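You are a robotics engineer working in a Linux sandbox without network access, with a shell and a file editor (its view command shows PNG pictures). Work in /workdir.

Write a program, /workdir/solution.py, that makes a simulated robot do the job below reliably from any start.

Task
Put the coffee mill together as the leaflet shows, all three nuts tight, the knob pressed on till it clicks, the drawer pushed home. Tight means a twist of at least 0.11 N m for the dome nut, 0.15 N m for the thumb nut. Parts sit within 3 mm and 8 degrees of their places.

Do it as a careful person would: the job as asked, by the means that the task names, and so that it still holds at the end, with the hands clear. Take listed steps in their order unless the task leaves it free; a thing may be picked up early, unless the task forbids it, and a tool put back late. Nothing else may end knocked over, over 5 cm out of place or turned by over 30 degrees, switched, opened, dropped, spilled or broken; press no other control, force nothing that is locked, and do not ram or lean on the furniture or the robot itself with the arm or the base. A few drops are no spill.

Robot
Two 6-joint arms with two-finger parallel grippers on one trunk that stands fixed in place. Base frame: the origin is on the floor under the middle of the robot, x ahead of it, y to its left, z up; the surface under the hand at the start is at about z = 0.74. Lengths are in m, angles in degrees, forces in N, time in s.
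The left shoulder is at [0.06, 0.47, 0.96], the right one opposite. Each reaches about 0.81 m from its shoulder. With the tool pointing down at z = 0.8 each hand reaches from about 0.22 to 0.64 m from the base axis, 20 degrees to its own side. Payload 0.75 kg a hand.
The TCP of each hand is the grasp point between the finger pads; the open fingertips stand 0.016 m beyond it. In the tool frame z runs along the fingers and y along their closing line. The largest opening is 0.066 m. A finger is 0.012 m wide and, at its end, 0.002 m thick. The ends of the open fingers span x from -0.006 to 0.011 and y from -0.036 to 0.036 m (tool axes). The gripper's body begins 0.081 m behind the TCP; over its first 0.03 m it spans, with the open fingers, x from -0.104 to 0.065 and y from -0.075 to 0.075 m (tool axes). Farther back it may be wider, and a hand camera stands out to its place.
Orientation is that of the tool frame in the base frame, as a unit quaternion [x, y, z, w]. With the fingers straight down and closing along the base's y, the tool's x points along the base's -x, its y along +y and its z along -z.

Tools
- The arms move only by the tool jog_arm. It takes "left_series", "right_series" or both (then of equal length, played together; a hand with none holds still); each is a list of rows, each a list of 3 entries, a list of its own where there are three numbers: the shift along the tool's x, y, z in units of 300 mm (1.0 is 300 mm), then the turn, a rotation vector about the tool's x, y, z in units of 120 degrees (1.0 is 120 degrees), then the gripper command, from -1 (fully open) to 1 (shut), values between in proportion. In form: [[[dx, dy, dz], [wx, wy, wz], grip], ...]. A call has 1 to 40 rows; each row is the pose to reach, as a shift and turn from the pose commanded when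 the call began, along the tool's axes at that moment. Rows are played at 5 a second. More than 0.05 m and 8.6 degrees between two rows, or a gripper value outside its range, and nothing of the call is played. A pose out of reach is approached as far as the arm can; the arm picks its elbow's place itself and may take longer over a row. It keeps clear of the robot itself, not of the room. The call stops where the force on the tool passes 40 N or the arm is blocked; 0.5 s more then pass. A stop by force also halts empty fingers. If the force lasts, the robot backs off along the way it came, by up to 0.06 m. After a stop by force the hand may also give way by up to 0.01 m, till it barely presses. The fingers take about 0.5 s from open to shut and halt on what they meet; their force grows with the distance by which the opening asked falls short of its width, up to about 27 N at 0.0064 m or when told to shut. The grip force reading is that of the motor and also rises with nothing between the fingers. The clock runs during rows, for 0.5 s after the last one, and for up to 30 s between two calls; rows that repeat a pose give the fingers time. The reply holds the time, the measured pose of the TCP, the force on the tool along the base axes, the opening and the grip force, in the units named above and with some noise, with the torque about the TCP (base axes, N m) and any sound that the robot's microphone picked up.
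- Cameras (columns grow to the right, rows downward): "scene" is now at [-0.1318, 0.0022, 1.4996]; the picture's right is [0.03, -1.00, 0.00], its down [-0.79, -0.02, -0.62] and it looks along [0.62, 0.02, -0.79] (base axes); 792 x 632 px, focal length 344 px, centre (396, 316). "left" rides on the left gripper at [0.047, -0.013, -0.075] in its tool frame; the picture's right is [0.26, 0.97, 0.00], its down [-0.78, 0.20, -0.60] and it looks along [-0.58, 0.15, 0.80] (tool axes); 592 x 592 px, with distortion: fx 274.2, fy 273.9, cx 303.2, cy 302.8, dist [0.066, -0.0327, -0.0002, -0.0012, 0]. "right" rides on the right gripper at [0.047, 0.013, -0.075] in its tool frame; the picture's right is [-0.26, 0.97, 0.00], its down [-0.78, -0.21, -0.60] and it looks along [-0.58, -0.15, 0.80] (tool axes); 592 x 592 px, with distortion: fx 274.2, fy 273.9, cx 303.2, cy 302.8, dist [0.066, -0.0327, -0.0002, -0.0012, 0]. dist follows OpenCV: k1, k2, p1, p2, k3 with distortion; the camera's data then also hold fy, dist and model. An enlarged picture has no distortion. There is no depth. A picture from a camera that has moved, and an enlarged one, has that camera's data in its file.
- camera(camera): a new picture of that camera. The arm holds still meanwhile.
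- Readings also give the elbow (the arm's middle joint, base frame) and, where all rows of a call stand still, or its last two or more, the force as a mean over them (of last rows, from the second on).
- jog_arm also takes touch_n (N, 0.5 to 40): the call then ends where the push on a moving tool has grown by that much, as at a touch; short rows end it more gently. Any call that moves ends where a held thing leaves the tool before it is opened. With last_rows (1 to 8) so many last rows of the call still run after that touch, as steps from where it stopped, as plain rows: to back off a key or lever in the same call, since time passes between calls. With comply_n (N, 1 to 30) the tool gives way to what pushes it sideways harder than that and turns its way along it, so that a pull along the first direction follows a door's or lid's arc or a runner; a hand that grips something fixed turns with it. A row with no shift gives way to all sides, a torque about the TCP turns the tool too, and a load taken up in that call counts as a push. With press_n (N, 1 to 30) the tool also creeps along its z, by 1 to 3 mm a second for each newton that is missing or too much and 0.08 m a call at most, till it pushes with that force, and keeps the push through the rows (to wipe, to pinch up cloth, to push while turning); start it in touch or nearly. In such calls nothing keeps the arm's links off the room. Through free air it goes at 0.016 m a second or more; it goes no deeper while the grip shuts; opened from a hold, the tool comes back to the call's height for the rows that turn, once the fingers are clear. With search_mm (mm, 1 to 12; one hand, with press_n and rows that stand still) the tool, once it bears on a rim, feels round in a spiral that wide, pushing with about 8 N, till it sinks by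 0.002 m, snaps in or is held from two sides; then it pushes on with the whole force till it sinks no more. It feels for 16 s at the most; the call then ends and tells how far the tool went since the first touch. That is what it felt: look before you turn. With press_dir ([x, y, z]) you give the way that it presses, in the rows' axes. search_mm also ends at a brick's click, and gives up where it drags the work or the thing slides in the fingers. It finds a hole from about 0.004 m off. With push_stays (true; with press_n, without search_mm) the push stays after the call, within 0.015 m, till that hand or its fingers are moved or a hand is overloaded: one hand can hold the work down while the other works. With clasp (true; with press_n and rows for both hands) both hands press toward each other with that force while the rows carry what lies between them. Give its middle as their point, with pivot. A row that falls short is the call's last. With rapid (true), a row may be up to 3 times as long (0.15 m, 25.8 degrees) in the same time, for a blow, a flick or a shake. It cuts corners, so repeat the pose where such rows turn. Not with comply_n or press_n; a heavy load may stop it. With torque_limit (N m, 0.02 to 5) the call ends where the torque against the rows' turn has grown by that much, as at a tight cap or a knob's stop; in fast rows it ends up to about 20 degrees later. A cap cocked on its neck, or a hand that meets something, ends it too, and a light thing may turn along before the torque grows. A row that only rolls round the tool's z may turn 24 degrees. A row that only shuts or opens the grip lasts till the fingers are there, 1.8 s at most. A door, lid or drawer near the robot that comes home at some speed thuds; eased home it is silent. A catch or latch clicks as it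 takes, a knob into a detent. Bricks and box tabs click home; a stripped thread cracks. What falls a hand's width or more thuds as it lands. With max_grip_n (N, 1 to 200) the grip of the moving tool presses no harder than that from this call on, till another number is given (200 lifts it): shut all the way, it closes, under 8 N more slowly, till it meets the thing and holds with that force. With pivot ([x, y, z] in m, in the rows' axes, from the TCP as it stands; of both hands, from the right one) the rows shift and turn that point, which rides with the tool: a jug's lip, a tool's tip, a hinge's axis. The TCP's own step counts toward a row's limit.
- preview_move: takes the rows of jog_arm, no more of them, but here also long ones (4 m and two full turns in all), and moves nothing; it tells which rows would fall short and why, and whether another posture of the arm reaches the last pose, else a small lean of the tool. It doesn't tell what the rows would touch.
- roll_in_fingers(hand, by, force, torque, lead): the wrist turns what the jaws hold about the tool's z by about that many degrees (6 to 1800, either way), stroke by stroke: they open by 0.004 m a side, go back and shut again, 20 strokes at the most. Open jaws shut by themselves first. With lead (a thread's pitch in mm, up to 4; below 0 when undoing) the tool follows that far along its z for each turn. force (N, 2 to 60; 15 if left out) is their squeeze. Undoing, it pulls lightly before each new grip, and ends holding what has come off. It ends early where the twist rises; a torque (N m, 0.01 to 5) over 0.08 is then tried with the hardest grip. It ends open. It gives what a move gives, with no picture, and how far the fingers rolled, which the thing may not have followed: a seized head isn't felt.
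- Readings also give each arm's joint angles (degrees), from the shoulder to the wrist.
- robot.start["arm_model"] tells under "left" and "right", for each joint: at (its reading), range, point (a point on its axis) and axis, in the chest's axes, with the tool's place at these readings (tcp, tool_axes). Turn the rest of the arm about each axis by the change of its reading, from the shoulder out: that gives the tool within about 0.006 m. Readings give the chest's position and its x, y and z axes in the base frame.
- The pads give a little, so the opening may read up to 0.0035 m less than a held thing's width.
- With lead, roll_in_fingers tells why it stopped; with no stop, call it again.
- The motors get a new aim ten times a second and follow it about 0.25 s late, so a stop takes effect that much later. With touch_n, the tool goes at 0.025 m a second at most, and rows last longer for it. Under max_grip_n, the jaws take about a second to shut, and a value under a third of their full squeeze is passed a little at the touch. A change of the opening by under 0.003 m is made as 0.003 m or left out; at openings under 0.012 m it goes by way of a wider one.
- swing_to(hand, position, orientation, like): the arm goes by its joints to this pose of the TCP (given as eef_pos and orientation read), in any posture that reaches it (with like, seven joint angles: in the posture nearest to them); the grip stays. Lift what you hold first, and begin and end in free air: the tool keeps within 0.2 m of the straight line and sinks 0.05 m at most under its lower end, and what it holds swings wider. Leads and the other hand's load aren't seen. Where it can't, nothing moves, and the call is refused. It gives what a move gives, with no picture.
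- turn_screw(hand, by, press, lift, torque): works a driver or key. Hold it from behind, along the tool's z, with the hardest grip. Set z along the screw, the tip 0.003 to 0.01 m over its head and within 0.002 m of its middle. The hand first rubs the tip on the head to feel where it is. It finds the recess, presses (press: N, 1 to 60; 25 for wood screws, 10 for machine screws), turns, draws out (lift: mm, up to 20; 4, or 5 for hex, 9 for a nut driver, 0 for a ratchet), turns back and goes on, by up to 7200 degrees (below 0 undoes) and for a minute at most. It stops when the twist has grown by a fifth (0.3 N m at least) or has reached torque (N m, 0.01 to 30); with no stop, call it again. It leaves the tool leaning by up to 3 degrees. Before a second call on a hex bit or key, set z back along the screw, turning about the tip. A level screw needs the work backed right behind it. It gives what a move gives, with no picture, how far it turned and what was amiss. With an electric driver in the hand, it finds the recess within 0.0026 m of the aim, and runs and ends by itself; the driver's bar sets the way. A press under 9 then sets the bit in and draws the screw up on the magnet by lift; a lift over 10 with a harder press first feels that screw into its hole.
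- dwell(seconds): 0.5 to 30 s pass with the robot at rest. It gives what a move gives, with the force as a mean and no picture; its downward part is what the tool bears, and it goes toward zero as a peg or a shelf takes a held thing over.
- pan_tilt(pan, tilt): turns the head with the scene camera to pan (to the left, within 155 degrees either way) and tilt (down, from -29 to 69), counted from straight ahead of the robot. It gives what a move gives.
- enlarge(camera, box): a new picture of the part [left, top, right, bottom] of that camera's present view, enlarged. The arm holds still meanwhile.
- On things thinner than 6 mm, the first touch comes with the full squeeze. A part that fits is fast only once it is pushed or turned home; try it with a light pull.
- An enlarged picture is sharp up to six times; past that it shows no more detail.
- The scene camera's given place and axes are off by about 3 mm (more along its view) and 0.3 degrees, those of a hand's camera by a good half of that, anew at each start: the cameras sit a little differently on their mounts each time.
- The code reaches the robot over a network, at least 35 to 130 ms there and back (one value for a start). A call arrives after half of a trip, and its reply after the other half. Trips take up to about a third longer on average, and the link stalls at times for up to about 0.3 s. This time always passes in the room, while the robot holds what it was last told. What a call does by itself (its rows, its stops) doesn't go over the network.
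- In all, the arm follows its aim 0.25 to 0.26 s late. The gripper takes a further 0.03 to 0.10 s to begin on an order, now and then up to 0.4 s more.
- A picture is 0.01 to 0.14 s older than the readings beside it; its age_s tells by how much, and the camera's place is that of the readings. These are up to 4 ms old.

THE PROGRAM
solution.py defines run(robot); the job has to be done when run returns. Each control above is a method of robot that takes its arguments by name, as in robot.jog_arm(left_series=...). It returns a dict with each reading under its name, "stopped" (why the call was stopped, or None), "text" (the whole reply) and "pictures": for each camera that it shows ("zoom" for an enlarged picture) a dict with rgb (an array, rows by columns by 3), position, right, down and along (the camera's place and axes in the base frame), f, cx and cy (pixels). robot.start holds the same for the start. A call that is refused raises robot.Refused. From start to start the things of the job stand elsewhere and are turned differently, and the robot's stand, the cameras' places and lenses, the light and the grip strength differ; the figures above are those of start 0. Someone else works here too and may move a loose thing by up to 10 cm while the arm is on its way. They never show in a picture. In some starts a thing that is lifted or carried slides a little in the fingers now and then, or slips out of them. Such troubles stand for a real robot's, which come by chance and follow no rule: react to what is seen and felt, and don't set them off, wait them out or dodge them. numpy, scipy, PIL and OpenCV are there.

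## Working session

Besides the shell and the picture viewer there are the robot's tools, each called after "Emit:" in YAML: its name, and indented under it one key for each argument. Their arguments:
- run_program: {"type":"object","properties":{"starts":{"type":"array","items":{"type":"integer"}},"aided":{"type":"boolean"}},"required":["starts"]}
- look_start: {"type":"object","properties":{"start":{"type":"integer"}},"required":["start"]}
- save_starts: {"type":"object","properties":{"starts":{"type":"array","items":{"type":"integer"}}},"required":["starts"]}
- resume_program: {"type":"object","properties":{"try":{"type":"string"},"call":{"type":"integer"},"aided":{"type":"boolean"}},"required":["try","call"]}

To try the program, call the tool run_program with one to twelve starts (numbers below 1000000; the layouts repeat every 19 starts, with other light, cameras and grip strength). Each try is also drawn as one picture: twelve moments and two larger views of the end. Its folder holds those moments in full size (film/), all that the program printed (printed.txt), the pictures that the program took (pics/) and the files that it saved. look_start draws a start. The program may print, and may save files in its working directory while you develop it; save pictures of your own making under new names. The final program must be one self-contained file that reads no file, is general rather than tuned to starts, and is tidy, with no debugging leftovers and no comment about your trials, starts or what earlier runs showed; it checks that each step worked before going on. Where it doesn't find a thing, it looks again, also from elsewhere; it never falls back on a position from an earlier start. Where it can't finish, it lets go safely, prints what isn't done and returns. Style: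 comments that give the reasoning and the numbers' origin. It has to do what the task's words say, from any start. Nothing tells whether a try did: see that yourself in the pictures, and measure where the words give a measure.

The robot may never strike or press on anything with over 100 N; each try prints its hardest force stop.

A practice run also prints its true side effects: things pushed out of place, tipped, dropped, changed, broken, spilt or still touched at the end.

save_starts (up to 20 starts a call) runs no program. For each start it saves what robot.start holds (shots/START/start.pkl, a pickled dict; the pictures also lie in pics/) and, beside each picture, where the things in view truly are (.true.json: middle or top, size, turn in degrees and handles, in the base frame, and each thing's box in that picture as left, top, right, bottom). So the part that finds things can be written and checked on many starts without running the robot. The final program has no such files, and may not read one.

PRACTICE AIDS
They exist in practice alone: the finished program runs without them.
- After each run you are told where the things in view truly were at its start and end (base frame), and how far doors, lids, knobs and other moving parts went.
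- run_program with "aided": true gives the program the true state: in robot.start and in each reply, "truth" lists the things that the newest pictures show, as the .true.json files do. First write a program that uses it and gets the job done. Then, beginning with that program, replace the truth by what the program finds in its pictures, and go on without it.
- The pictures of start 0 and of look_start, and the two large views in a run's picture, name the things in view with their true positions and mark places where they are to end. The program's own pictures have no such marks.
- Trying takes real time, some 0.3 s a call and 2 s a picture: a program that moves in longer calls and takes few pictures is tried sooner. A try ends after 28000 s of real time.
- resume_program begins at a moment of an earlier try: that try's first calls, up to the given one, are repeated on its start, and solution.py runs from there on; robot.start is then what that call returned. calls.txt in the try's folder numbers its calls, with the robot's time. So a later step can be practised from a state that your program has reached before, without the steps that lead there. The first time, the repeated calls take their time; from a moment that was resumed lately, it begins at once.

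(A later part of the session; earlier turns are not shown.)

```bash
cd /workdir; cat src/i_spot.py src/k_nuts.py; cat dev/hooks.py; cat dev/lg.sh; cat /tmp/a.py
```

```text
# ---------------------------------------------------------------- the work spot

LEAD_IN = 0.035  # how far above the first touch a part is measured and lined up
# A thumb nut's fingers pass the hopper only within this turn of closing across the ear, camera outward.
THUMB_AZIMUTHS, THUMB_STROKE, DOME_STROKE = np.array([-6, 0, 6]) * DEG, 33 * DEG, 44 * DEG
DRAWER_HOME = shift(0, -0.062, 0.008)  # in the case's frame
DRAWER_DEPTH, DRAWER_LEFT, DRAWER_RUN_UP = 0.0865, 0.04, 0.022  # its box; what the push does of that; the way before the mouth
DRAWER_GRIPS = grips((0, 24, 27), 56.6, (90,), (28, 34, 40))  # leaning back so as to clear the hopper; the camera faces the case
# The open fingertips on the drawer's front, each side of its knob, with the hand leaning away from the case.
DRAWER_PUSHES = grips((0, -7.4, 18), 20, (90,), (36, 42, 48), TIPS - (5 * MM, 0, 0))
KNOB_PRESSES = grips((0, 0, 34), 0, tilts=(0, 15), pad=TIPS)


def nut_tools(x, z, turns):
    """Upright tool poses at a place in the case's frame, with the camera outward and turned from there."""
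    return np.array([standing(x, 0, z, turn + np.pi * (x > 0)) @ spin(y=np.pi) for turn in turns])


def level(goal, p):
    """The pose p slid over the table to the place and yaw of goal."""
    return nudged(p, np.r_[goal[:2, 3] - p[:2, 3], 0, 0, 0, wrap(yaw_of(goal) - yaw_of(p))])


class WorkSpot:
    """The arms reach down only onto a small part of the table, so the case is brought there first."""

    def __init__(self, hands):
        self.hands, self.bench, self.survey = hands, hands.bench, hands.survey
        self.case = self.bench.the(CASE)

    def costs(self, spots):
        """How hard the job is with the case at each of the spots. The nuts need the hand upright;
        the other parts should be in reach of both hands."""
        def least(arms, *stages):
            efforts = [np.mean([self.hands.effort(arm, spots[:, None] @ tools, LEAD_IN) for tools in stages], 0) for arm in arms]
            return np.min(efforts, (0, 2))

        def strokes(x, z, turns, stroke):
            return least(arms, *(nut_tools(x, z, turns + way * stroke) for way in (-1, 0, 1)))

        arms = self.bench.arms
        costs = sum(strokes(x, 0.111, THUMB_AZIMUTHS, THUMB_STROKE) for x in (-0.07, 0.07))
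        costs += strokes(0, 0.185, np.arange(0, 360, 30) * DEG, DOME_STROKE)
        holds = DRAWER_HOME @ np.array([grip.tool for grip in DRAWER_GRIPS])
        # The opening had best face the hand that reaches the drawer: the finished mill hinders a handover.
        drawer = self.bench.the(DRAWER).local
        tools = (np.eye(4) if drawer is None else drawer) @ np.array([grip.tool for grip in DRAWER.grips])
        costs += np.min([least([arm], shift(y=-DRAWER_DEPTH - DRAWER_RUN_UP) @ holds, shift(y=-DRAWER_LEFT) @ holds)
                         + min(self.hands.effort(arm, tools, HOVER).min() / 3, 4) for arm in arms], 0)
        pushes = DRAWER_HOME @ np.array([grip.tool for grip in DRAWER_PUSHES])
        costs += least(arms, shift(y=-DRAWER_LEFT - 0.02) @ pushes, pushes) / 2
        small = shift(z=0.176) @ np.array([grip.tool for grip in SPRING.grips])
        return costs + sum(np.minimum(least([arm], small), 3) for arm in arms)

    def runway_free(self, spot):
        """Whether the drawer can be lined up before the case without moving what is not the mill's."""
        drawer = spot @ DRAWER_HOME @ shift(y=-DRAWER_DEPTH - DRAWER_RUN_UP)
        fixed = [thing.piece for thing in self.bench.placed if not thing.kind.grips]
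        return gap_between([(DRAWER.shape, drawer)], fixed, 0.015) >= 0.015

    def sweep(self, goal):
        """Poses of the case as it is slid, with some more for the 15 degrees that it lags in a turn."""
        lag = spin(z=np.clip(-offset(self.case.pose, goal)[5], -15 * DEG, 15 * DEG))
        return [(CASE.shape, p @ turn) for p in between(self.case.pose, goal, 6) for turn in (np.eye(4), lag)]

    def in_the_way(self, goal):
        sweep = self.sweep(goal)
        return [thing for thing in self.bench.placed if thing is not self.case and (
            gap_between([thing.piece], sweep[-2:-1], 0.03) < 0.03 or gap_between([thing.piece], sweep, 0.015) < 0.015)]

    @staticmethod
    def grown(spot, thing):
        """The tall parts that will be on the case at a spot by the time that a thing is needed."""
        count = 0 if thing.kind is CONE else 3 if thing.kind in (KNOB, DRAWER) else 2
        return [(kind.shape, spot @ shift(z=z)) for kind, z in ((CONE, 0.06), (HOPPER, 0.08), (CRANK, 0.152))[:count]]

    def make_room(self):
        """Move the parts away that no hand could get at once the mill has grown beside them."""
        for thing in self.bench.placed:
            if thing.kind.grips and thing is not self.case and norm(offset(thing.pose, self.case.pose)[:2]) < 0.28:
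                grown = self.grown(self.case.pose, thing)
                target = Target([thing.pose], grips=thing.kind.grips_at(thing.pose), shun=grown + [self.case.piece])
                if self.hands.plan(thing, None, target, 4, alone=True) is None and self.hands.plan(thing, None, target._replace(shun=()), 4, alone=True):
                    self.hands.set_aside(thing, shun=grown)

    def slide_plan(self, goal):
        """A grip with which one arm can slide the case all the way to goal, or None."""
        here = self.case.pose
        plan = self.hands.plan(self.case, here, Target([goal]), alone=True)
        if plan is not None:
            overshoot = spin(z=np.clip(offset(here, goal)[5], -20 * DEG, 20 * DEG))
            tools = np.array([here, *between(here, goal, 8), goal @ overshoot]) @ plan.grip.tool
            postures = plan.arm.links.inverse(tools)
            if np.isfinite(plan.arm.strain(tools)).all() and np.abs(np.diff(postures, axis=0)).max() < 90 * DEG:
                return plan
        return None

    def choose(self, slack):
        """How to slide the case next, and what is in the way; None if it stands within slack of the best."""
        def on_table(spot, margin):
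            return self.survey.on_table(carry(spot, CASE.shape.corners), margin).all()

        here = self.case.pose
        spots = [standing(x, y, TABLE, (end + yaw) * DEG) for x in np.arange(0.3, 0.43, 0.02) for y in np.arange(-0.15, 0.151, 0.03)
                 for end in (0, 180) for yaw in range(-45, 46, 15)]
        spots = np.array([spot for spot in spots if on_table(spot, 0.003) and self.runway_free(spot)])
        costs = self.costs(spots)
        if self.costs(here[None])[0] < costs.min() + slack and self.runway_free(here):
            return None
        costs += [3 * norm(step[:3]) + 0.4 * norm(step[3:]) for step in (offset(here, spot) for spot in spots)]
        # Where no arm can do it in one go, the case goes part of the way first.
        for share in ([1] * 6, [1, 1, 1, 0, 0, 0.5], [1, 1, 1, 0, 0, 0], [0.5] * 6):
            choices = []
            for index in np.argsort(costs)[:40]:
                if costs[index] > min([costs.min() + 2.5] + [cost for cost, *_ in choices]):
                    break
                goal = nudged(here, offset(here, spots[index]) * share)
                plan = self.slide_plan(goal)
                if plan is not None and on_table(goal, -0.015):
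                    blockers = self.in_the_way(goal)
                    if all(thing.kind.grips for thing in blockers):
                        choices.append((costs[index] + 0.7 * len(blockers), plan, blockers))
            if choices:
                return min(choices, key=lambda choice: choice[0])[1:]
        raise Trouble("no arm can move the case within reach")

    def place_case(self):
        """Slide the case to the work spot. It is too heavy to be lifted."""
        case = self.case
        for count in range(6):
            self.bench.face_case()
            choice = self.choose(1.5 + 0.7 * count)
            if choice is None:
                return self.make_room()
            plan, blockers = choice
            print('slide', plan.arm.side, plan.goal[:3, 3] / MM, yaw_of(plan.goal) / DEG, [t.kind.name for t in blockers])  # dev
            for thing in blockers:
                self.hands.set_aside(thing, self.sweep(plan.goal), self.grown(plan.goal, thing))
            self.hands.pick(case, plan)
            for _ in range(3):
                # The case turns less than the hand, so it is measured and the rest is made up.
                plan.arm.line(level(plan.goal, case.pose) @ inv(case.local), 0.06)
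                if self.bench.measure([self.bench.snap(plan.arm)], [Doubt(case, 2, (1, 1, 8), PAD)])[case] < 0.5:
                    raise Trouble("the case slipped from the jaws")
                if abs(offset(case.pose, plan.goal)[5]) < 4 * DEG:
                    break
            self.hands.release(case)
            case.local = standing(*case.local[:2, 3], TABLE, yaw_of(case.local))
            self.hands.close_look(plan.arm, case, 5)
        raise Trouble("the case does not get within reach")


# ---------------------------------------------------------------- the nuts

class NutHand:
    """An upright hand round a nut that sits on its thread. It turns the nut in strokes, from -stroke to
    stroke about its azimuth in the case's frame. The threads are right-handed, with 1 mm of pitch."""

    FAST = 23 * DEG  # the robot's limit for a row that only rolls is 24 degrees
    LIGHT = 4.5 * MM  # this squeeze gives two thirds of the full grip
    # The task asks for 0.11 and 0.15 N m. The reading is up to 0.06 off, and the pads slip at about 0.3.
    TWIST = 0.22
    SEATED = 3.5 * MM  # a nut starts 6 to 7 mm above its seat; seen from above, its height is up to 2.5 mm off

    def __init__(self, mill, nut, seat, arm, azimuth, stroke):
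        self.mill, self.nut, self.seat, self.arm, self.azimuth, self.stroke = mill, nut, seat, arm, azimuth, stroke
        self.grip = next(grip for grip in nut.kind.grips if lean_of(grip.tool) > 179 * DEG)
        self.loose = self.grip.width + 7 * MM
        self.trim = np.zeros(3)  # makes up for the arm's sinking while the wrist rocks
        mill.bench.travel(arm, shift(z=HOVER) @ self.tool())
        self.look()
        arm.opening = self.loose + 3 * MM
        if arm.creep(self.tool(), fine=15 * MM, pace=3 * MM) > 4 * MM:
            raise Trouble(f"the fingers met something above the {nut.kind.name}")

    def tool(self):
        axes = self.mill.case.pose @ spin(z=self.azimuth) @ spin(y=np.pi)
        return pose(axes, carry(self.nut.pose, self.grip.tool[:3, 3]))

    def look(self):
        """Measure how far the nut still is above its seat."""
        self.seat.assume(self.nut, (inv(self.seat.pose()) @ self.nut.pose)[2, 3])
        if self.mill.see(self.arm, self.nut.corners, Doubt(self.nut, (0.3, 0.3, 1), 0))[self.nut] < 0.4:
            raise Trouble(f"the {self.nut.kind.name} is not on its thread")
        self.mill.compare(self.nut)  # dev
        return self.seat.height(self.nut)

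    def middle(self):
        """The command that holds the hand round the nut, in the middle of its stroke."""
        return shift(*self.trim) @ self.arm.at_ease(self.arm.reach(self.tool()))

    def sweep(self, first, last, pace, opening):
        middle = self.middle()
        return [(middle @ spin(z=angle), opening) for angle in np.linspace(first, last, int(abs(last - first) / pace) + 2)]

    def roll(self, angle):
        """Turn the open hand to an angle of its stroke."""
        self.arm.jog(*zip(*self.sweep(yaw_of(inv(self.middle()) @ self.arm.command), angle, self.FAST, self.loose)))
        return self.arm

    def turn(self, span, pace, squeeze, count=1, **options):
        """Strokes through the angle span, at pace a row, with the jaws asked that much narrower than the
        nut. Tells the twist that the nut bore at the end, infinite if that stopped the hand."""
        arm = self.roll(-span / 2)
        self.trim = np.clip(self.trim + 0.6 * arm.miss(self.tool(), ON_AXIS), -6 * MM, 6 * MM)
        print('hand', arm.miss(self.tool(), ON_AXIS) / MM, 'trim', self.trim / MM)  # dev
        idle = arm.twist
        rows = self.sweep(-span / 2, span / 2, pace, self.grip.width - squeeze)
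        rows += (self.sweep(span / 2, -span / 2, self.FAST, self.loose) + rows) * (count - 1)
        arm.jog(*zip(*rows[:40]), **options)
        twist = np.inf if "torque" in arm.stopped else 0 if arm.stopped else arm.twist
        print('turn', round(twist, 2), 'idle', round(idle, 2), round(arm.gap / MM, 1), arm.force, round(yaw_of(inv(self.middle()) @ arm.read) / DEG))  # dev
        arm.set_opening(self.loose)
        return twist

    def run_down(self):
        """Spin the nut down with a light grip, till it resists or gets no lower. Tells its height."""
        height = self.seat.height(self.nut)
        for _ in range(10):
            # Five strokes take it down by about 0.7 mm.
            for _ in range(3):
                resists = self.turn(2 * self.stroke, self.FAST, self.LIGHT, 5, torque_limit=0.12) > 0.13
                if resists:
                    break
                self.nut.local = shift(z=-0.6 * MM) @ self.nut.local
            before, height = height, self.look()
            if resists and height < self.SEATED or before - height < 0.5 * MM and not resists:
                break
        return height

    def tighten(self, span):
        """Run the nut down, then turn it slowly with the full grip till it has twice borne the twist."""
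        for _ in range(5):
            if self.run_down() < self.SEATED:
                firm = (self.turn(span, 2.5 * DEG, self.grip.width, torque_limit=self.TWIST) > self.TWIST for _ in range(5))
                if any(firm) and any(firm) and self.look() < self.SEATED:
                    return
        raise Trouble(f"the {self.nut.kind.name} does not get tight")

    def turn_crank(self, direction, back):
        """Turn the shaft by the dome nut till the crank points that way in the case's frame. It goes
        clockwise, which cannot undo the nut, unless the other way is shorter than back."""
        for _ in range(20):
            self.mill.see_crank(self.roll(angle) for angle in (0, self.stroke, -self.stroke))
            self.look()
            left = (yaw_of(inv(self.mill.case.pose) @ self.mill.crank.pose) - direction + back) % (2 * np.pi) - back
            print('crank left', round(left / DEG))  # dev
            if abs(left) <= 10 * DEG:
                return
            self.turn(np.clip(left, -2 * self.stroke, 2 * self.stroke), 7 * DEG, self.LIGHT)
        raise Trouble("the crank does not turn")

    def leave(self):
        self.arm.hold()
        self.mill.hands.let_go(self.arm, self.nut)


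class Nuts:
    """Puts the nuts on and tightens them."""

    # The shaft turns freely, so the other hand holds the crank. Its open jaws come from outside, nearly level
    # so as to pass under the first hand, and reach 18 mm past the crank's pin on both sides.
    HOLDS = grips((0, 0, 0), 28, (0,), (-60, -70, -80), np.array([2, 0, -2]) * MM)
    # The crank's end hangs 10 mm low till the nut is down. The fingers cover it in both places.
    CRANK_END, APPROACH = np.array([72, 0, 2]) * MM, 0.05

    def __init__(self, mill):
        self.mill, self.bench, self.hands = mill, mill.bench, mill.hands

    def azimuths(self, nut, seat, stroke, azimuths):
        """The ways in which a hand can stand over a nut and make its strokes, as (effort, arm, azimuth)."""
        place = carry(seat.pose(seat.rest), [0, 0, 0.02])
        tools = np.array([[pose(self.mill.case.pose @ spin(z=azimuth + turn) @ spin(y=np.pi), place)
                           for turn in (-stroke, 0, stroke)] for azimuth in azimuths])
        ways = [(effort, arm, azimuth) for arm in self.bench.arms
                for effort, azimuth in zip(self.hands.effort(arm, tools, LEAD_IN).mean(1), azimuths) if effort < np.inf]
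        if not ways:
            raise Trouble(f"no hand reaches the {nut.kind.name} upright")
        return sorted(ways, key=lambda way: way[0])

    def thumb_nut(self, number):
        seat = self.mill.seats[THUMB_NUT][number]
        nuts = [nut for nut in self.bench.placed if nut.kind is THUMB_NUT]
        nuts = [nut for nut in nuts if nut.parent is None or norm(offset(nut.pose, seat.pose())[:2]) < 0.02]
        if not nuts:
            raise Trouble("a thumb nut is not to be seen")
        nut = min(nuts, key=lambda nut: norm(offset(nut.pose, seat.pose())[:2]))
        self.mill.put_in(nut, seat)
        outward = np.pi * (seat.local[0, 3] > 0)
        _, arm, azimuth = self.azimuths(nut, seat, THUMB_STROKE, outward + THUMB_AZIMUTHS)[0]
        hand = NutHand(self.mill, nut, seat, arm, azimuth, THUMB_STROKE)
        # Pads that slip for longer roll the hand off the nut.
        hand.tighten(28 * DEG)
        hand.leave()

    def plan_hold(self, nut, seat):
        """Which hand turns the dome nut at which azimuth, and in which direction and how the other one holds
        the crank. It has to be on the side away from the robot's trunk."""
        case, crank, choices = self.mill.case, self.mill.crank, []
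        directions = np.arange(-90, 91, 5) * DEG - yaw_of(case.pose)
        for effort, arm, azimuth in self.azimuths(nut, seat, DOME_STROKE, np.arange(0, 360, 30) * DEG):
            holder = self.bench.other(arm)
            for direction, hold in product(directions, self.HOLDS):
                tool = pose(case.pose @ spin(z=direction), crank.pose[:3, 3]) @ shift(*self.CRANK_END) @ hold.tool
                tools = np.array([tool, tool @ shift(z=-self.APPROACH)])
                choices.append((effort + holder.strain(tools).mean(), arm, azimuth, direction, hold, tools))
        choices = sorted((choice for choice in choices if choice[0] < np.inf), key=lambda choice: choice[0])
        obstacles = self.bench.obstacles(crank)
        for room, (cost, arm, azimuth, direction, hold, tools) in product((0.015, 0.008, 0.002), choices):
            holder = self.bench.other(arm)
            over = pose(case.pose @ spin(z=azimuth) @ spin(y=np.pi), carry(seat.pose(), [0, 0, 0.018]))
            swept = sum((arm.body(arm.links.inverse(over @ spin(z=turn)), 0.032) for turn in np.linspace(-1, 1, 5) * DOME_STROKE), [])
            if all(min(self.bench.clearance(holder, holder.reach(tool), hold.width, obstacles + swept, room)) >= room for tool in tools):
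                print('hold', round(cost, 1), arm.side, round(azimuth / DEG), round(direction / DEG), round(180 - lean_of(hold.tool) / DEG), room)  # dev
                return arm, azimuth, direction, hold
        raise Trouble("no hand can hold the crank")

    def dome_nut(self):
        def holding():
            end = carry(standing(*crank.pose[:3, 3], yaw_of(crank.pose)), self.CRANK_END)
            return pose(self.mill.case.pose @ spin(z=direction), end) @ hold.tool

        nut, seat, crank = self.bench.the(DOME_NUT), self.mill.seats[DOME_NUT][0], self.mill.crank
        self.bench.face_case()
        if nut.parent is seat.parent:
            self.mill.find_crank()
        self.mill.put_in(nut, seat)
        self.mill.checkpoint('dome_on')  # dev
        arm, azimuth, direction, hold = self.plan_hold(nut, seat)
        hand, holder = NutHand(self.mill, nut, seat, arm, azimuth, DOME_STROKE), self.bench.other(arm)
        hand.turn_crank(direction, 10 * DEG)
        holder.opening = hold.width
        self.bench.travel(holder, holding() @ shift(z=-self.APPROACH), alone=False)
        if self.bench.measure([self.bench.snap(holder)], self.mill.doubts())[crank] < 0.4:
            raise Trouble("the crank is not where it was seen")
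        if holder.creep(holding(), way=holding()[:3, 2], fine=20 * MM, pace=4 * MM) > 5 * MM:
            raise Trouble("the fingers met the crank's end")
        holder.hold()
        # The play of the square and of the holding hand takes up half of a stroke.
        hand.tighten(2 * DOME_STROKE)
        self.bench.withdraw(holder)
        self.bench.park(holder)
        # In the leaflet the crank points along the case's x.
        hand.turn_crank(0, 90 * DEG)
        hand.leave()


# ================================================================ development hooks
import pickle, time, io, base64, zlib, traceback
np.set_printoptions(precision=3, suppress=True, linewidth=220)
KINDS = {k.name: k for k in list(globals().values()) if isinstance(k, Kind)}
TRUE_NAMES = {'mill case': CASE, 'cone burr': CONE, 'ring burr': RING, 'bean hopper': HOPPER, 'thumb nut': THUMB_NUT, 'shaft bush': BUSH,
              'burr spring': SPRING, 'thrust collar': COLLAR, 'mill crank': CRANK, 'dome nut': DOME_NUT, 'crank knob': KNOB,
              'grounds drawer': DRAWER, 'parts block': BLOCK, 'coffee mill leaflet': LEAFLET}


class Spy:
    """Counts calls and keeps the last truth."""
    def __init__(self, robot, calls=0):
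        self.r, self.start, self.Refused, self.calls, self.t, self.pics = robot, robot.start, robot.Refused, calls, 0, 0
        self.truth = robot.start.get('truth') or []; self.all = list(self.truth)

    def __getattr__(self, name):
        def call(**kw):
            r = getattr(self.r, name)(**kw)
            self.calls += 1
            self.pics += len(r.get('pictures') or {})
            self.t = r.get('t', self.t)
            if r.get('pictures'): self.truth = r.get('truth') or []; self.all += self.truth
            extra = [l for l in r['text'].split('\n') if name not in ('camera', 'enlarge') and not any(l.startswith(k) for k in ('t:', 'left_', 'right_', 'chest', 'head pan', 'left joints', 'right joints', 'truth'))]
            if extra or r['stopped']: print(f'   [{self.calls} {name}]', r['stopped'], ' | '.join(extra)[:400])
            return r
        return call


def true_pose(t):
    k = TRUE_NAMES[t['name']]
    W = standing(*t['centre'][:2], t['foot_top_z'][0], t['yaw'] * DEG)
    if t['tilt'] > 45:
        return standing(*t['centre'], t['yaw'] * DEG + np.pi) @ spin(y=t['tilt'] * DEG) @ shift(*-k.shape.middle)
    return W @ shift(*(-k.shape.middle * [1, 1, 0]))


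COUNT = [0]
def fitted(self, pictures, sights, x, slots):
    COUNT[0] += 1
    ims = []
    for p in pictures:
        im = p.rgb.copy()
        for own in sights.values():
            for s in own:
                if s.picture is p and len(s.points):
                    for u in np.rint(p.pixels(carry(s.place(x), s.points))).astype(int):
                        im[max(u[1], 0):u[1] + 2, max(u[0], 0):u[0] + 2] = (0, 255, 0)
        ims.append(im)
    names = '+'.join(t.kind.name.split()[0] for t in slots)
    h = max(i.shape[0] for i in ims)
    cv2.imwrite(f'ov{COUNT[0]:03d}_{names}.jpg', np.hstack([np.pad(i, ((0, h - i.shape[0]), (0, 0), (0, 0))) for i in ims])[..., ::-1], [1, 85])
    with open(f'fit{COUNT[0]:03d}.pkl', 'wb') as f:
        pickle.dump(dict(pics=self.robot.pics, cams=[(p.pose, p.given, p.f, p.centre) for p in pictures], fingers=[[at for _, at in p.fingers] for p in pictures], arms=[(a.side, a.pose, a.gap) for a in self.arms],
                         things=[(t.kind.name, t.local, self.things.index(t.parent) if t.parent in self.things else getattr(t.parent, 'side', None)) for t in self.things],
                         doubts=[(self.things.index(t), d.axes, d.spread, d.pivot, x[sl]) for t, (d, sl) in slots.items()], truth=self.robot.truth), f)
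    print(f' fit {COUNT[0]} call {self.robot.calls} t {self.robot.t}:', '; '.join(
        f'{t.kind.name} {(x[sl] @ d.axes)[:3] / MM} {(x[sl] @ d.axes)[3:] / DEG}'.replace('  ', ' ') for t, (d, sl) in
        [(t, (d, sl)) for t, (d, sl) in slots.items()]), '|', ' '.join(f'{t.kind.name.split()[0]}:' + '/'.join(f'{s.support:.2f}({len(s.points)})' for s in own) for t, own in sights.items()))
Bench.fitted = fitted
np.set_printoptions(precision=1, suppress=True, linewidth=220)


class _P(pickle.Pickler):
    def persistent_id(self, o):
        if isinstance(o, Spy): return 'robot'
        if isinstance(o, Kind): return 'kind:' + o.name
        if isinstance(o, Picture): return 'pic:' + repr((o.f, o.centre.tolist(), o.size.tolist()))
    def reducer_override(self, o):
        if type(o).__name__ in ('Arm', 'Linkage', 'Thing', 'Bench', 'Hands', 'Job', 'Survey', 'WorkSpot', 'Mill', 'Nuts', 'Seat'):
            return (getattr, (Make(), 'x')) if False else (dict, (), None, None, iter([('__cls__', type(o).__name__), *o.__dict__.items()]))
        return NotImplemented


def dump_state(obj, name):
    with open(name, 'wb') as f: _P(f).dump((obj, obj.bench.robot.calls, COUNT[0]))


def load_state(blob, robot):
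    class U(pickle.Unpickler):
        def persistent_load(self, i):
            if i == 'robot': return robot
            if i.startswith('kind:'): return KINDS[i[5:]]
            f, c, s = eval(i[4:]); p = Picture.__new__(Picture); p.f, p.centre, p.size = f, np.array(c), np.array(s); return p
    raw, robot.calls, COUNT[0] = U(io.BytesIO(zlib.decompress(base64.b64decode(blob)))).load()
    memo = {}
    def build(o):
        if id(o) in memo: return memo[id(o)]
        if isinstance(o, dict) and '__cls__' in o:
            cls = globals()[o['__cls__']]; n = memo[id(o)] = cls.__new__(cls)
            n.__dict__.update({k: build(v) for k, v in o.items() if k != '__cls__'}); return n
        if type(o) is list: n = memo[id(o)] = []; n += [build(v) for v in o]; return n
        if type(o) is dict: return {k: build(v) for k, v in o.items()}
        return o
    return build(raw)


def truth_things(bench, noise=2 * MM):
    rng = np.random.default_rng(1)
    for t in bench.robot.all:
        if t['name'] in TRUE_NAMES and t['centre'][0] < 1:
            k, W = TRUE_NAMES[t['name']], true_pose(t)
            if not any(o.kind is k and norm(o.pose[:3, 3] - W[:3, 3]) < .02 for o in bench.things):
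                bench.things.append(Thing(k, shift(*(rng.normal(size=2) * noise), 0) @ W))
    print([(t.kind.name) for t in bench.things])


JOB = []
def checkpoint(self, name):
    job = JOB[0]
    for a in job.bench.arms: a.heard = ''
    dump_state(job, f'state_{name}.pkl'); print(f'=== {name} at call', job.bench.robot.calls, 't', job.bench.robot.t, 'cpu', round(time.process_time()))
Mill.checkpoint = checkpoint


def rated(self, score, kind, place, thing):
    if thing and score > .25: print('  rated', kind.name, round(score, 2), place[:2, 3] / MM, round(lean_of(place) / DEG), round(yaw_of(place) / DEG))
Survey.rated = rated


def compare(self, thing):
    T = [t for t in self.bench.robot.truth if t['centre'][0] < 1]
    cases = [t for t in T if TRUE_NAMES.get(t['name']) is CASE]
    own = [t for t in T if TRUE_NAMES.get(t['name']) is thing.kind]
    if cases and own:
        C = true_pose(cases[0]); mine = inv(self.case.pose) @ thing.pose
        if abs(wrap(yaw_of(C) - yaw_of(self.case.pose))) > 1.5: C = C @ spin(z=np.pi)
        t = min(own, key=lambda t: norm(offset(inv(C) @ true_pose(t), mine)[:3])); L = inv(C) @ true_pose(t)
        print('  TRUE', thing.kind.name, L[:3, 3] / MM, 'yaw', round(yaw_of(L) / DEG), 'tilt', t['tilt'], '| mine', mine[:3, 3] / MM, round(yaw_of(mine) / DEG), '| case', C[:2, 3] / MM, round(yaw_of(C) / DEG, 1))
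Mill.compare = compare

import builtins
LOG = []
def print(*a, **k):
    if not LOG: LOG.append(open('log.txt', 'w') if not globals().get('OFFLINE') else OFFLINE)
    builtins.print(*a, **k, file=LOG[0], flush=True)
    if a and isinstance(a[0], str) and a[0].startswith(('Trouble', 'Not done', 'The mill')): builtins.print(*a, **k)


def run(robot):
    spy = Spy(robot)
    try:
        if 'BLOB' in globals():
            JOB.append(load_state(BLOB, spy)); JOB[0].bench.tell(robot.start) if 'left_eef_pos' in robot.start else None
        else:
            JOB.append(Job(spy))
        if 'LAST' in globals():
            steps = JOB[0].steps()[:LAST]; JOB[0].steps = lambda: steps
        JOB[0].run(globals().get('FIRST', 0))
    except Exception:
        print(traceback.format_exc()); builtins.print(traceback.format_exc()[-900:])
    builtins.print('calls', spy.calls, 't', spy.t, 'pics', spy.pics, 'cpu', round(time.process_time()))
#!/bin/bash
# lg.sh run from to  : compact log between two markers
awk -v a="$2" -v b="$3" 'BEGIN{p=(a=="")} a!=""&&index($0,a)==1{p=1} p{print} b!=""&&p&&index($0,b)==1{exit}' runs/$1/log.txt | grep -v "creep\|^  turn \[\|^ *-\?[0-9]*\. \|  opening\|^gap\|  rated" | sed -E 's/^ fit ([0-9]+) call ([0-9]+) t ([0-9]+)[^|]*\|/F\1 c\2 t\3/; s/(hopper|ring|cone|bush|spring):[^ ]*( |$)/\2/g; s/ +/ /g; s/\| case.*//' | cut -c1-${4:-150}
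import sys,glob,pickle,io as _io
OFFLINE=sys.stdout
exec(''.join(open(f).read() for f in sorted(glob.glob('/workdir/src/*.py')))+open('/workdir/dev/hooks.py').read())
for run,ns in (('036_start6',range(28,41)),('036_start7',range(30,60)),('036_start5',range(30,62))):
  for n in ns:
    try: d=pickle.load(open(f'/workdir/runs/{run}/fit{n:03d}.pkl','rb'))
    except: continue
    T={t['name']:t for t in d['truth'] if t['centre'][0]<1}
    if 'mill case' not in T or 'grounds drawer' not in T or len(d['doubts'])<2: continue
    th=d['things']; arms={a[0]:a[1] for a in d['arms']}
    def P(i):
        nm,l,p=th[i]
        for j,ax,sp,pv,x in d['doubts']:
            if j==i: l=nudged(l,x@ax,pv)
        return l if p is None else arms[p]@l if isinstance(p,str) else P(p)@l
    ic=[i for i,t in enumerate(th) if t[0]=='case'][0]; idr=[i for i,t in enumerate(th) if t[0]=='drawer'][0]
    m=inv(P(ic))@P(idr); C=true_pose(T['mill case']); t=T['grounds drawer']
    if abs(wrap(yaw_of(C)-yaw_of(P(ic))))>1.5: C=C@spin(z=np.pi)
    tm=carry(inv(C),t['centre'])
    print(run[-1],n,'mid mine',carry(m,DRAWER.shape.middle)/MM,rotvec(m)/DEG,'true',tm/MM,t['tilt'],round(wrap(t['yaw']*DEG-yaw_of(C))/DEG),'case z',round((P(ic)[2,3]-TABLE)/MM,1),rotvec(pose(rot((0,0,-yaw_of(P(ic))))@P(ic)[:3,:3]))[:2]/DEG)
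print(t, DRAWER.shape.middle)
```

```bash
cd /workdir; cat src/b_shape.py src/c_vision.py; ls runs/036_start7 runs/036_start7/film
```

```text
# ---------------------------------------------------------------- shapes

class Shape:
    """Model of a thing: the edges that a camera sees, and convex solids that tell what it hides
    and what it would bump into. The builders take millimetres; everything is kept in metres.
    step is the spacing of the edge points; rough is how far knurls stray from the edges."""

    def __init__(self, step=0.5, rough=0.0):
        self.step, self.rough = step, rough * MM
        self.points, self.tangents = np.zeros((0, 3)), np.zeros((0, 3))
        self.frusta, self.solids, self.lumps = [], [], []
        self.corners, self.skin = np.zeros((0, 3)), np.zeros((0, 3))

    def _add(self, points, tangents):
        self.points = np.vstack([self.points, points * MM])
        self.tangents = np.vstack([self.tangents, tangents])
        return self

    def line(self, a, b):
        a, b = np.array(a, float), np.array(b, float)
        n = max(2, int(norm(b - a) / self.step))
        t = (np.arange(n)[:, None] + 0.5) / n
        return self._add(a + t * (b - a), np.tile(unit(b - a), (n, 1)))

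    def loop(self, *corners):
        for a, b in zip(corners, corners[1:] + corners[:1]):
            self.line(a, b)
        return self

    def rectangle(self, x0, x1, y0, y1, z):
        return self.loop((x0, y0, z), (x1, y0, z), (x1, y1, z), (x0, y1, z))

    def circle(self, radius, z, at=(0, 0)):
        a = np.linspace(0, 2 * np.pi, max(16, int(2 * np.pi * radius / self.step)), endpoint=False)
        ring = np.c_[at[0] + radius * np.cos(a), at[1] + radius * np.sin(a), np.full_like(a, z)]
        return self._add(ring, np.c_[-np.sin(a), np.cos(a), 0 * a])

    def solid(self, corners):
        corners = np.array(corners, float) * MM
        hull = ConvexHull(corners)
        self.solids.append(np.unique(hull.equations.round(6), axis=0))
        self.lumps.append(corners)
        self.corners = np.vstack([self.corners, corners])
        self.low, self.high = self.corners.min(0), self.corners.max(0)
        self.middle = (self.low + self.high) / 2
        self.radius = np.linalg.norm(self.corners - self.middle, axis=1).max()
        # Points 6 mm apart on all edges are dense enough not to miss the 8 mm shaft.
        edges = {pair for face in hull.simplices for pair in combinations(sorted(face), 2)}
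        skin = np.vstack([self.skin, *(np.linspace(corners[a], corners[b], int(norm(corners[a] - corners[b]) / 0.006) + 2)
                                       for a, b in edges)])
        self.skin = skin[np.unique((skin / 0.003).round(), axis=0, return_index=True)[1]]
        return self

    def block(self, x0, x1, y0, y1, z0, z1):
        return self.solid(list(product((x0, x1), (y0, y1), (z0, z1))))

    def box(self, x0, x1, y0, y1, z0, z1):
        self.rectangle(x0, x1, y0, y1, z0).rectangle(x0, x1, y0, y1, z1)
        for x, y in product((x0, x1), (y0, y1)):
            self.line((x, y, z0), (x, y, z1))
        return self.block(x0, x1, y0, y1, z0, z1)

    def drum(self, r0, z0, r1, z1, at=(0, 0), rims=(True, True), wall=None):
        """A cylinder or a cut cone about a line along z; hollow if it has a wall."""
        for radius, z, drawn in ((r0, z0, rims[0]), (r1, z1, rims[1])):
            if drawn:
                self.circle(radius, z, at)
        self.frusta.append(np.array([r0, z0, r1, z1, *at]) * MM)
        angles = np.linspace(0, 2 * np.pi, 17)
        for sector in zip(angles, angles[1:]) if wall else [angles[1:]]:
            self.solid([(at[0] + (r - inset) * np.cos(a), at[1] + (r - inset) * np.sin(a), z)
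                        for r, z in ((r0, z0), (r1, z1)) for a in sector for inset in {0, wall or 0}])
        return self

    def outline(self, eye):
        """Points and tangents of the edges, with the flanks of round parts as seen from eye."""
        points, tangents = [self.points], [self.tangents]
        for r0, z0, r1, z1, x, y in self.frusta:
            dx, dy = eye[0] - x, eye[1] - y
            cosine = (r0 + (r1 - r0) * (eye[2] - z0) / (z1 - z0)) / max(np.hypot(dx, dy), 1e-9)
            if abs(cosine) < 1:
                n = max(2, int((z1 - z0) / (self.step * MM)))
                t = (np.arange(n)[:, None] + 0.5) / n
                for a in np.arctan2(dy, dx) + np.array([-1, 1]) * np.arccos(cosine):
                    low = np.array([x + r0 * np.cos(a), y + r0 * np.sin(a), z0])
                    high = np.array([x + r1 * np.cos(a), y + r1 * np.sin(a), z1])
                    points.append(low + t * (high - low))
                    tangents.append(np.tile(unit(high - low), (n, 1)))
        return np.vstack(points), np.vstack(tangents)

    def hides(self, eye, points, margin=-0.15 * MM):
        """Which points lie behind one of the solids, grown by margin, as seen from eye."""
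        rays = points - eye
        nearest = np.clip(rays @ (self.middle - eye) / (rays ** 2).sum(1), 0, 1)[:, None] * rays + eye
        unsure = np.flatnonzero(np.linalg.norm(nearest - self.middle, axis=1) < self.radius + abs(margin))
        hidden = np.zeros(len(points), bool)
        for planes in self.solids if len(unsure) else []:
            rate = rays[unsure] @ planes[:, :3].T
            t = (margin - planes[:, :3] @ eye - planes[:, 3]) / np.where(np.abs(rate) < 1e-12, 1e-12, rate)
            enter, leave = np.where(rate < 0, t, 0).max(1), np.where(rate > -1e-12, t, 1).min(1)
            hidden[unsure] |= enter < np.minimum(leave, 1)
        return hidden

    def distance(self, points, enough):
        """How far the nearest of the points is from the solids, up to enough; below 0 inside."""
        points = points[((points > self.low - max(enough, 0)) & (points < self.high + max(enough, 0))).all(1)]
        if not len(points):
            return enough
        return min(enough, *((points @ planes[:, :3].T + planes[:, 3]).max(1).min() for planes in self.solids))


def gap_between(pieces, others, enough):
    """The least distance between two lists of (shape, pose), up to enough."""
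    least = enough
    for (a, at), (b, bt) in product(pieces, others):
        if norm(carry(at, a.middle) - carry(bt, b.middle)) < a.radius + b.radius + least:
            least = b.distance(carry(inv(bt) @ at, a.skin), least)
            least = a.distance(carry(inv(at) @ bt, b.skin), least)
    return least


# ---------------------------------------------------------------- pictures

FIELD = np.array([[0.15, -0.7], [1.0, 0.8]])  # corners of the area in which things are sought


class Picture:
    """A picture without distortion. given is the camera's pose as told, pose as it is believed to be."""

    def __init__(self, data):
        self.rgb = np.ascontiguousarray(data["rgb"])
        self.f, self.centre = data["f"], np.array([data["cx"], data["cy"]], float)
        if data.get("dist") is not None:
            lens = np.array([[self.f, 0, self.centre[0]], [0, data["fy"], self.centre[1]], [0, 0, 1]])
            ideal = np.array([[self.f, 0, self.centre[0]], [0, self.f, self.centre[1]], [0, 0, 1]])
            self.rgb = cv2.undistort(self.rgb, lens, np.array(data["dist"]), None, ideal)
        # The given centre counts from the picture's corner, array indices from the first pixel's middle.
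        self.centre = self.centre - 0.5
        axes = np.array([data["right"], data["down"], data["along"]]).T
        self.pose = self.given = pose(Rotation.from_matrix(axes).as_matrix(), data["position"])
        self.size = np.array(self.rgb.shape[1::-1])
        self.fingers, self._slopes, self._maps = [], None, None

    def pixels(self, points):
        """Pixels of points that are given in the camera's frame."""
        return self.f * points[..., :2] / np.maximum(points[..., 2:], 1e-3) + self.centre

    def rays(self, pixels):
        flat = (np.asarray(pixels, float) - self.centre) / self.f
        return np.concatenate([flat, np.ones_like(flat[..., :1])], -1)

    def around(self, point, radius, size):
        """The part of the picture round a point, shrunk if need be so that radius is size pixels."""
        point = carry(inv(self.pose), point)
        reach = self.f * radius / point[2]
        low, high = (np.clip(self.pixels(point) + side * (1.8 * reach + 12), [0, 0], self.size).astype(int) for side in (-1, 1))
        return self.part(low, high, min(size / reach, 1))

    def coarse(self, point, detail):
        """The picture, shrunk if need be so that a detail of that size at a point is 2 pixels at most."""
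        scale = 2 * norm(point - self.pose[:3, 3]) / max(self.f * detail, 1e-9)
        return self.part(np.zeros(2, int), self.size, scale) if scale < 1 else self

    def part(self, low, high, scale):
        part = copy(self)
        part.rgb = cv2.resize(self.rgb[low[1]:high[1], low[0]:high[0]], None, fx=scale, fy=scale, interpolation=cv2.INTER_AREA)
        part.f, part.centre = self.f * scale, (self.centre - low + 0.5) * scale - 0.5
        part.size, part._slopes, part._maps = np.array(part.rgb.shape[1::-1]), None, None
        return part

    def colours(self):
        """A mask for each of the parts' colours. The light is evened out on the table's wood first.
        Hues are in degrees; the limits lie between those that the materials show."""
        def split(rgb):
            hue, saturation, value = cv2.split(cv2.cvtColor(rgb, cv2.COLOR_RGB2HSV))
            return (hue + 60) % 360 - 60, saturation, value

        smooth = cv2.GaussianBlur(self.rgb.astype(np.float32), (0, 0), 1.0)
        h, s, v = split(smooth)
        wood = (h > 28) & (h < 46) & (s > 0.35) & (s < 0.75) & (v > 80)
        if wood.mean() > 0.02:
            h, s, v = split(smooth * (np.float32([150, 115, 68]) / np.median(smooth[wood], 0)))
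        return {"dull": (s * v < 0.72 * cv2.blur(s * v, (81, 81))) | (v < 0.8 * cv2.blur(v, (81, 81))),
                "wood": (h > 30) & (h < 44) & (s > 0.38) & (s < 0.8) & (v > 70),
                "black": (v < 65) & (s * v < 22),
                "grey": ((s < 0.3) | (h > 160) & (h < 240)) & (v > 65),
                "red": (h > -20) & (h < 14) & (s > 0.5) & (v > 50),
                "brown": (h > 8) & (h < 29) & (s > 0.3) & (s * v > 22) & (v > 45),
                "brass": (h > 35) & (h < 58) & (s > 0.62) & (s * v > 95)}

    def covered(self, pieces):
        """Mask of the pixels that show the pieces, given as (shape, pose)."""
        mask = np.zeros(self.rgb.shape[:2], np.uint8)
        for shape, at in pieces:
            for corners in (carry(inv(self.pose) @ at, lump) for lump in shape.lumps):
                if (corners[:, 2] > 0.005).sum() > 2:
                    cv2.fillConvexPoly(mask, cv2.convexHull(self.pixels(corners[corners[:, 2] > 0.005]).astype(np.int32)), 1)
        return mask

    def from_above(self, mask, height, cell):
        """A mask as it maps onto a level plane, in cells of that size; rows count along x from FIELD's corner."""
        plane = (inv(self.pose) @ shift(*FIELD[0], height))[:3, [1, 0, 3]] * [cell, cell, 1]
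        lens = np.array([[self.f, 0, self.centre[0]], [0, self.f, self.centre[1]], [0, 0, 1]])
        size = tuple(int(n) for n in np.ptp(FIELD, axis=0)[::-1] / cell)
        flat = cv2.warpPerspective(mask.astype(np.float32), lens @ plane, size, flags=cv2.INTER_LINEAR | cv2.WARP_INVERSE_MAP)
        return flat * (plane[2, 0] * np.arange(size[0]) + plane[2, 1] * np.arange(size[1])[:, None] + plane[2, 2] > 0.02)

    def slopes(self):
        """Colour gradients along x and y, in units of the picture's grain."""
        if self._slopes is None:
            # A logarithm makes an edge in the shade count like one in the light.
            smooth = np.log(cv2.GaussianBlur(self.rgb.astype(np.float32), (0, 0), 1.0) + 25)
            grey = smooth.mean(2, keepdims=True)
            smooth = grey + 1.5 * (smooth - grey)
            gx, gy = cv2.Scharr(smooth, -1, 1, 0) / 32, cv2.Scharr(smooth, -1, 0, 1) / 32
            grain = max(np.median(np.sqrt((gx ** 2 + gy ** 2).sum(2))), 0.004)
            self._slopes = gx / grain, gy / grain
        return self._slopes

    def edge_maps(self, blur):
        """For eight directions, how surely an edge with that normal runs near each pixel."""
        if self._maps is None:
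            gx, gy = self.slopes()
            across = [np.sqrt(((gx * np.cos(a) + gy * np.sin(a)) ** 2).sum(2))
                      for a in np.arange(8, dtype=np.float32) * np.pi / 8]
            net = [np.maximum(across[k] - 1.2 * across[(k + 4) % 8] - 0.7, 0) for k in range(8)]
            self._maps = {0: np.array([n / (n + 3) for n in net], np.float32)}
        if blur not in self._maps:
            disc = cv2.getStructuringElement(cv2.MORPH_ELLIPSE, (2 * (blur // 2) + 1,) * 2)
            self._maps[blur] = np.array([cv2.GaussianBlur(cv2.dilate(m, disc), (0, 0), blur / 2)
                                         for m in self._maps[0]])
        return self._maps[blur]

    def profiles(self, pixels, normals, reach):
        """Edge strength along each normal, in half pixels from -reach to reach."""
        along = np.arange(-reach, reach + 0.25, 0.5)
        tangents = normals[:, ::-1] * [-1, 1]
        total = 0
        for side in (-2, 0, 2):
            at = (pixels + side * tangents)[:, None] + along[None, :, None] * normals[:, None]
            at = at.astype(np.float32)
            gx, gy = (cv2.remap(g, at[..., 0], at[..., 1], cv2.INTER_LINEAR) for g in self.slopes())
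            total = total + gx * normals[:, None, :1] + gy * normals[:, None, 1:]
        return along, np.sqrt((total ** 2).sum(2)) / 3


# ---------------------------------------------------------------- fitting

NONE = np.zeros(1)  # for a sight without unknowns


class Sight:
    """One shape in one picture. place(x) gives the shape's pose in the camera's frame for the
    unknowns x; screens lists (shape, place, margin) of the things that may hide it."""

    def __init__(self, picture, shape, place, screens=(), solid=True):
        self.picture, self.shape, self.place = picture, shape, place
        self.screens = [(shape, place, -0.15 * MM)] * solid + list(screens)
        self.support = 0.0

    def sample(self, x, most=400):
        """Choose the edge points that are in view for the unknowns x."""
        here = self.place(x)
        points, tangents = self.shape.outline(inv(here)[:3, 3])
        seen = carry(here, points)
        pixels = self.picture.pixels(seen)
        keep = (seen[:, 2] > 0.02) & (pixels > 4).all(1) & (pixels < self.picture.size - 5).all(1)
        for shape, place, margin in self.screens:
            back = inv(place(x))
            keep[keep] = ~shape.hides(back[:3, 3], carry(back, seen[keep]), margin)
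        index = np.flatnonzero(keep)
        # Points closer than 3 px tell the same thing twice.
        length = np.linalg.norm(self.picture.pixels(carry(here, points[index] + tangents[index] * MM))
                                - pixels[index], axis=1) * self.shape.step
        spacing = max(3.0, length.sum() / most)
        count = np.floor(np.cumsum(np.minimum(length / spacing, 1)) + 1e-6)
        index = index[np.diff(count, prepend=0) > 0]
        self.points, self.tangents = points[index], tangents[index]

    def likeness(self, x, blur, moves=np.zeros((1, 2))):
        """How well the chosen points lie on the picture's edges, for each move of them in pixels."""
        pixels, normals, _ = self.linearise(x, np.zeros((1, len(x))))
        at = np.clip(np.rint(pixels + moves[:, None]).astype(int), 0, self.picture.size - 1)
        return self.picture.edge_maps(blur)[direction_bins(normals), at[..., 1], at[..., 0]].sum(1) / max(len(pixels), 8)

    def linearise(self, x, steps):
        """Pixels, normals, and the pixels' change for each of the steps of the unknowns."""
        here = self.place(x)
        pixels = self.picture.pixels(carry(here, self.points))
        along = self.picture.pixels(carry(here, self.points + self.tangents * 1e-4)) - pixels
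        normals = along[:, ::-1] * [1, -1] / (np.linalg.norm(along, axis=1, keepdims=True) + 1e-12)
        rates = [self.picture.pixels(carry(self.place(x + 0.01 * step), self.points)) - pixels
                 for step in steps]
        return pixels, normals, np.stack(rates, -1) * 100


def direction_bins(normals):
    return np.round(np.arctan2(normals[:, 1], normals[:, 0]) / (np.pi / 8)).astype(int) % 8


def search(sights, x, steps, tries=3000):
    """Coarse fit: draw guesses some steps around x, keep those whose edges meet the picture's, draw closer."""
    rng = np.random.default_rng(0)
    parts = []
    for sight in sights:
        sight.sample(x, 150)
        if len(sight.points):
            pixels, normals, rates = sight.linearise(x, steps)
            parts.append((sight.picture, pixels, direction_bins(normals), rates.astype(np.float32)))
    if not parts:
        return x
    moment = sum(np.einsum("nik,nil->kl", r, r) for *_, r in parts) / sum(len(r) for *_, r in parts)
    guesses = rng.normal(size=(tries, len(steps))) * 1.2
    first = np.sqrt(np.trace(moment)) / 5
    for blur in [b for b in (16, 8, 4) if b <= 1.5 * first] + [2, 2, 0]:
        score = -0.004 * (guesses ** 2).sum(1)
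        for picture, pixels, bins, rates in parts:
            at = np.rint(pixels + np.einsum("nik,gk->gni", rates, guesses.astype(np.float32))).astype(int)
            at = np.clip(at, 0, picture.size - 1)
            score += picture.edge_maps(blur)[bins, at[..., 1], at[..., 0]].sum(1) / sum(len(p[1]) for p in parts)
        best = guesses[np.argsort(-score)[:tries // 30]]
        # New guesses move the edges by about half the blur, and far more in ways that hardly move them.
        scatter = np.linalg.inv(moment * len(steps) / max(blur * 0.7, 1.2) ** 2 + np.eye(len(steps)) * 4)
        guesses = np.repeat(best, 30, 0)
        guesses[np.arange(len(guesses)) % 30 > 0] += rng.multivariate_normal(
            np.zeros(len(steps)), scatter, len(best) * 29, method="cholesky")
    return x + best[0] @ steps


def refine(sights, x, spread, reaches=(5, 4, 3, 2, 2, 1.5)):
    """Fine fit: pull each edge point to the likeliest edge on its normal, by robust least squares.
    Returns the unknowns and their covariance, and leaves in each sight the share of its
    points that found an edge."""
    for reach in reaches:
        matrix, vector = np.eye(len(x)), -x / spread
        for sight in sights:
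            sight.sample(x)
            sight.support = 0.0
            if len(sight.points) < 4:
                continue
            pixels, normals, rates = sight.linearise(x, np.diag(spread))
            along, strength = sight.picture.profiles(pixels, normals, 2 * reach)
            left, middle, right = strength[:, :-2], strength[:, 1:-1], strength[:, 2:]
            merit = np.where((middle >= left) & (middle > right), np.maximum(middle - 1.2, 0), 0)
            merit = merit / (merit + 3) * np.exp(-0.5 * (along[1:-1] / reach) ** 2)
            pick = (np.arange(len(merit)), merit.argmax(1))
            bend = np.minimum(left[pick] - 2 * middle[pick] + right[pick], -1e-6)
            error = along[1:-1][pick[1]] + np.clip(0.25 * (left[pick] - right[pick]) / bend, -0.3, 0.3)
            weight = merit[pick] / (1 + (2 * error / reach) ** 2)
            sight.support = float(np.mean((merit[pick] > 0.15) & (np.abs(error) < 2)))
            # Neighbours err alike, so a point counts as a measure good to only about 3 px.
            rows = np.einsum("ni,nik->nk", normals, rates) / 3
            matrix += rows.T @ (rows * weight[:, None])
            vector += rows.T @ (weight * error / 3)
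        x = x + np.linalg.solve(matrix, vector) * spread
    return x, np.linalg.inv(matrix) * np.outer(spread, spread)
runs/036_start7:
calls.txt
film
film.png
fit001.pkl
fit002.pkl
fit003.pkl
fit004.pkl
fit005.pkl
fit006.pkl
fit007.pkl
fit008.pkl
fit009.pkl
fit010.pkl
fit011.pkl
fit012.pkl
fit013.pkl
fit014.pkl
fit015.pkl
fit016.pkl
fit017.pkl
fit018.pkl
fit019.pkl
fit020.pkl
fit021.pkl
fit022.pkl
fit023.pkl
fit024.pkl
fit025.pkl
fit026.pkl
fit027.pkl
fit028.pkl
fit029.pkl
fit030.pkl
fit031.pkl
fit032.pkl
fit033.pkl
fit034.pkl
fit035.pkl
fit036.pkl
fit037.pkl
fit038.pkl
fit039.pkl
fit040.pkl
fit041.pkl
log.txt
ov001_case.jpg
ov002_case.jpg
ov003_case.jpg
ov004_case.jpg
ov005_case.jpg
ov006_case.jpg
ov007_ring.jpg
ov008_ring.jpg
ov009_ring.jpg
ov010_ring.jpg
ov011_ring.jpg
ov012_ring.jpg
ov013_collar.jpg
ov014_collar.jpg
ov015_collar.jpg
ov016_collar.jpg
ov017_thumb.jpg
ov018_thumb.jpg
ov019_thumb.jpg
ov020_thumb.jpg
ov021_case.jpg
ov022_case.jpg
ov023_case.jpg
ov024_case.jpg
ov025_drawer.jpg
ov026_drawer.jpg
ov027_drawer.jpg
ov028_drawer.jpg
ov029_drawer.jpg
ov030_drawer.jpg
ov031_drawer.jpg
ov032_case+drawer.jpg
ov033_case+drawer.jpg
ov034_case+drawer.jpg
ov035_case+drawer.jpg
ov036_case+drawer.jpg
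ov037_case+drawer.jpg
ov038_case+drawer.jpg
ov039_case+drawer.jpg
ov040_case+drawer.jpg
ov041_case+drawer.jpg
pics
printed.txt
solution.py
state_s01.pkl
state_s02.pkl
state_s03.pkl

runs/036_start7/film:
00_0s.png
01_25s.png
02_55s.png
03_75s.png
04_102s.png
05_120s.png
06_152s.png
07_179s.png
08_217s.png
09_261s.png
10_324s.png
11_374s.png
```

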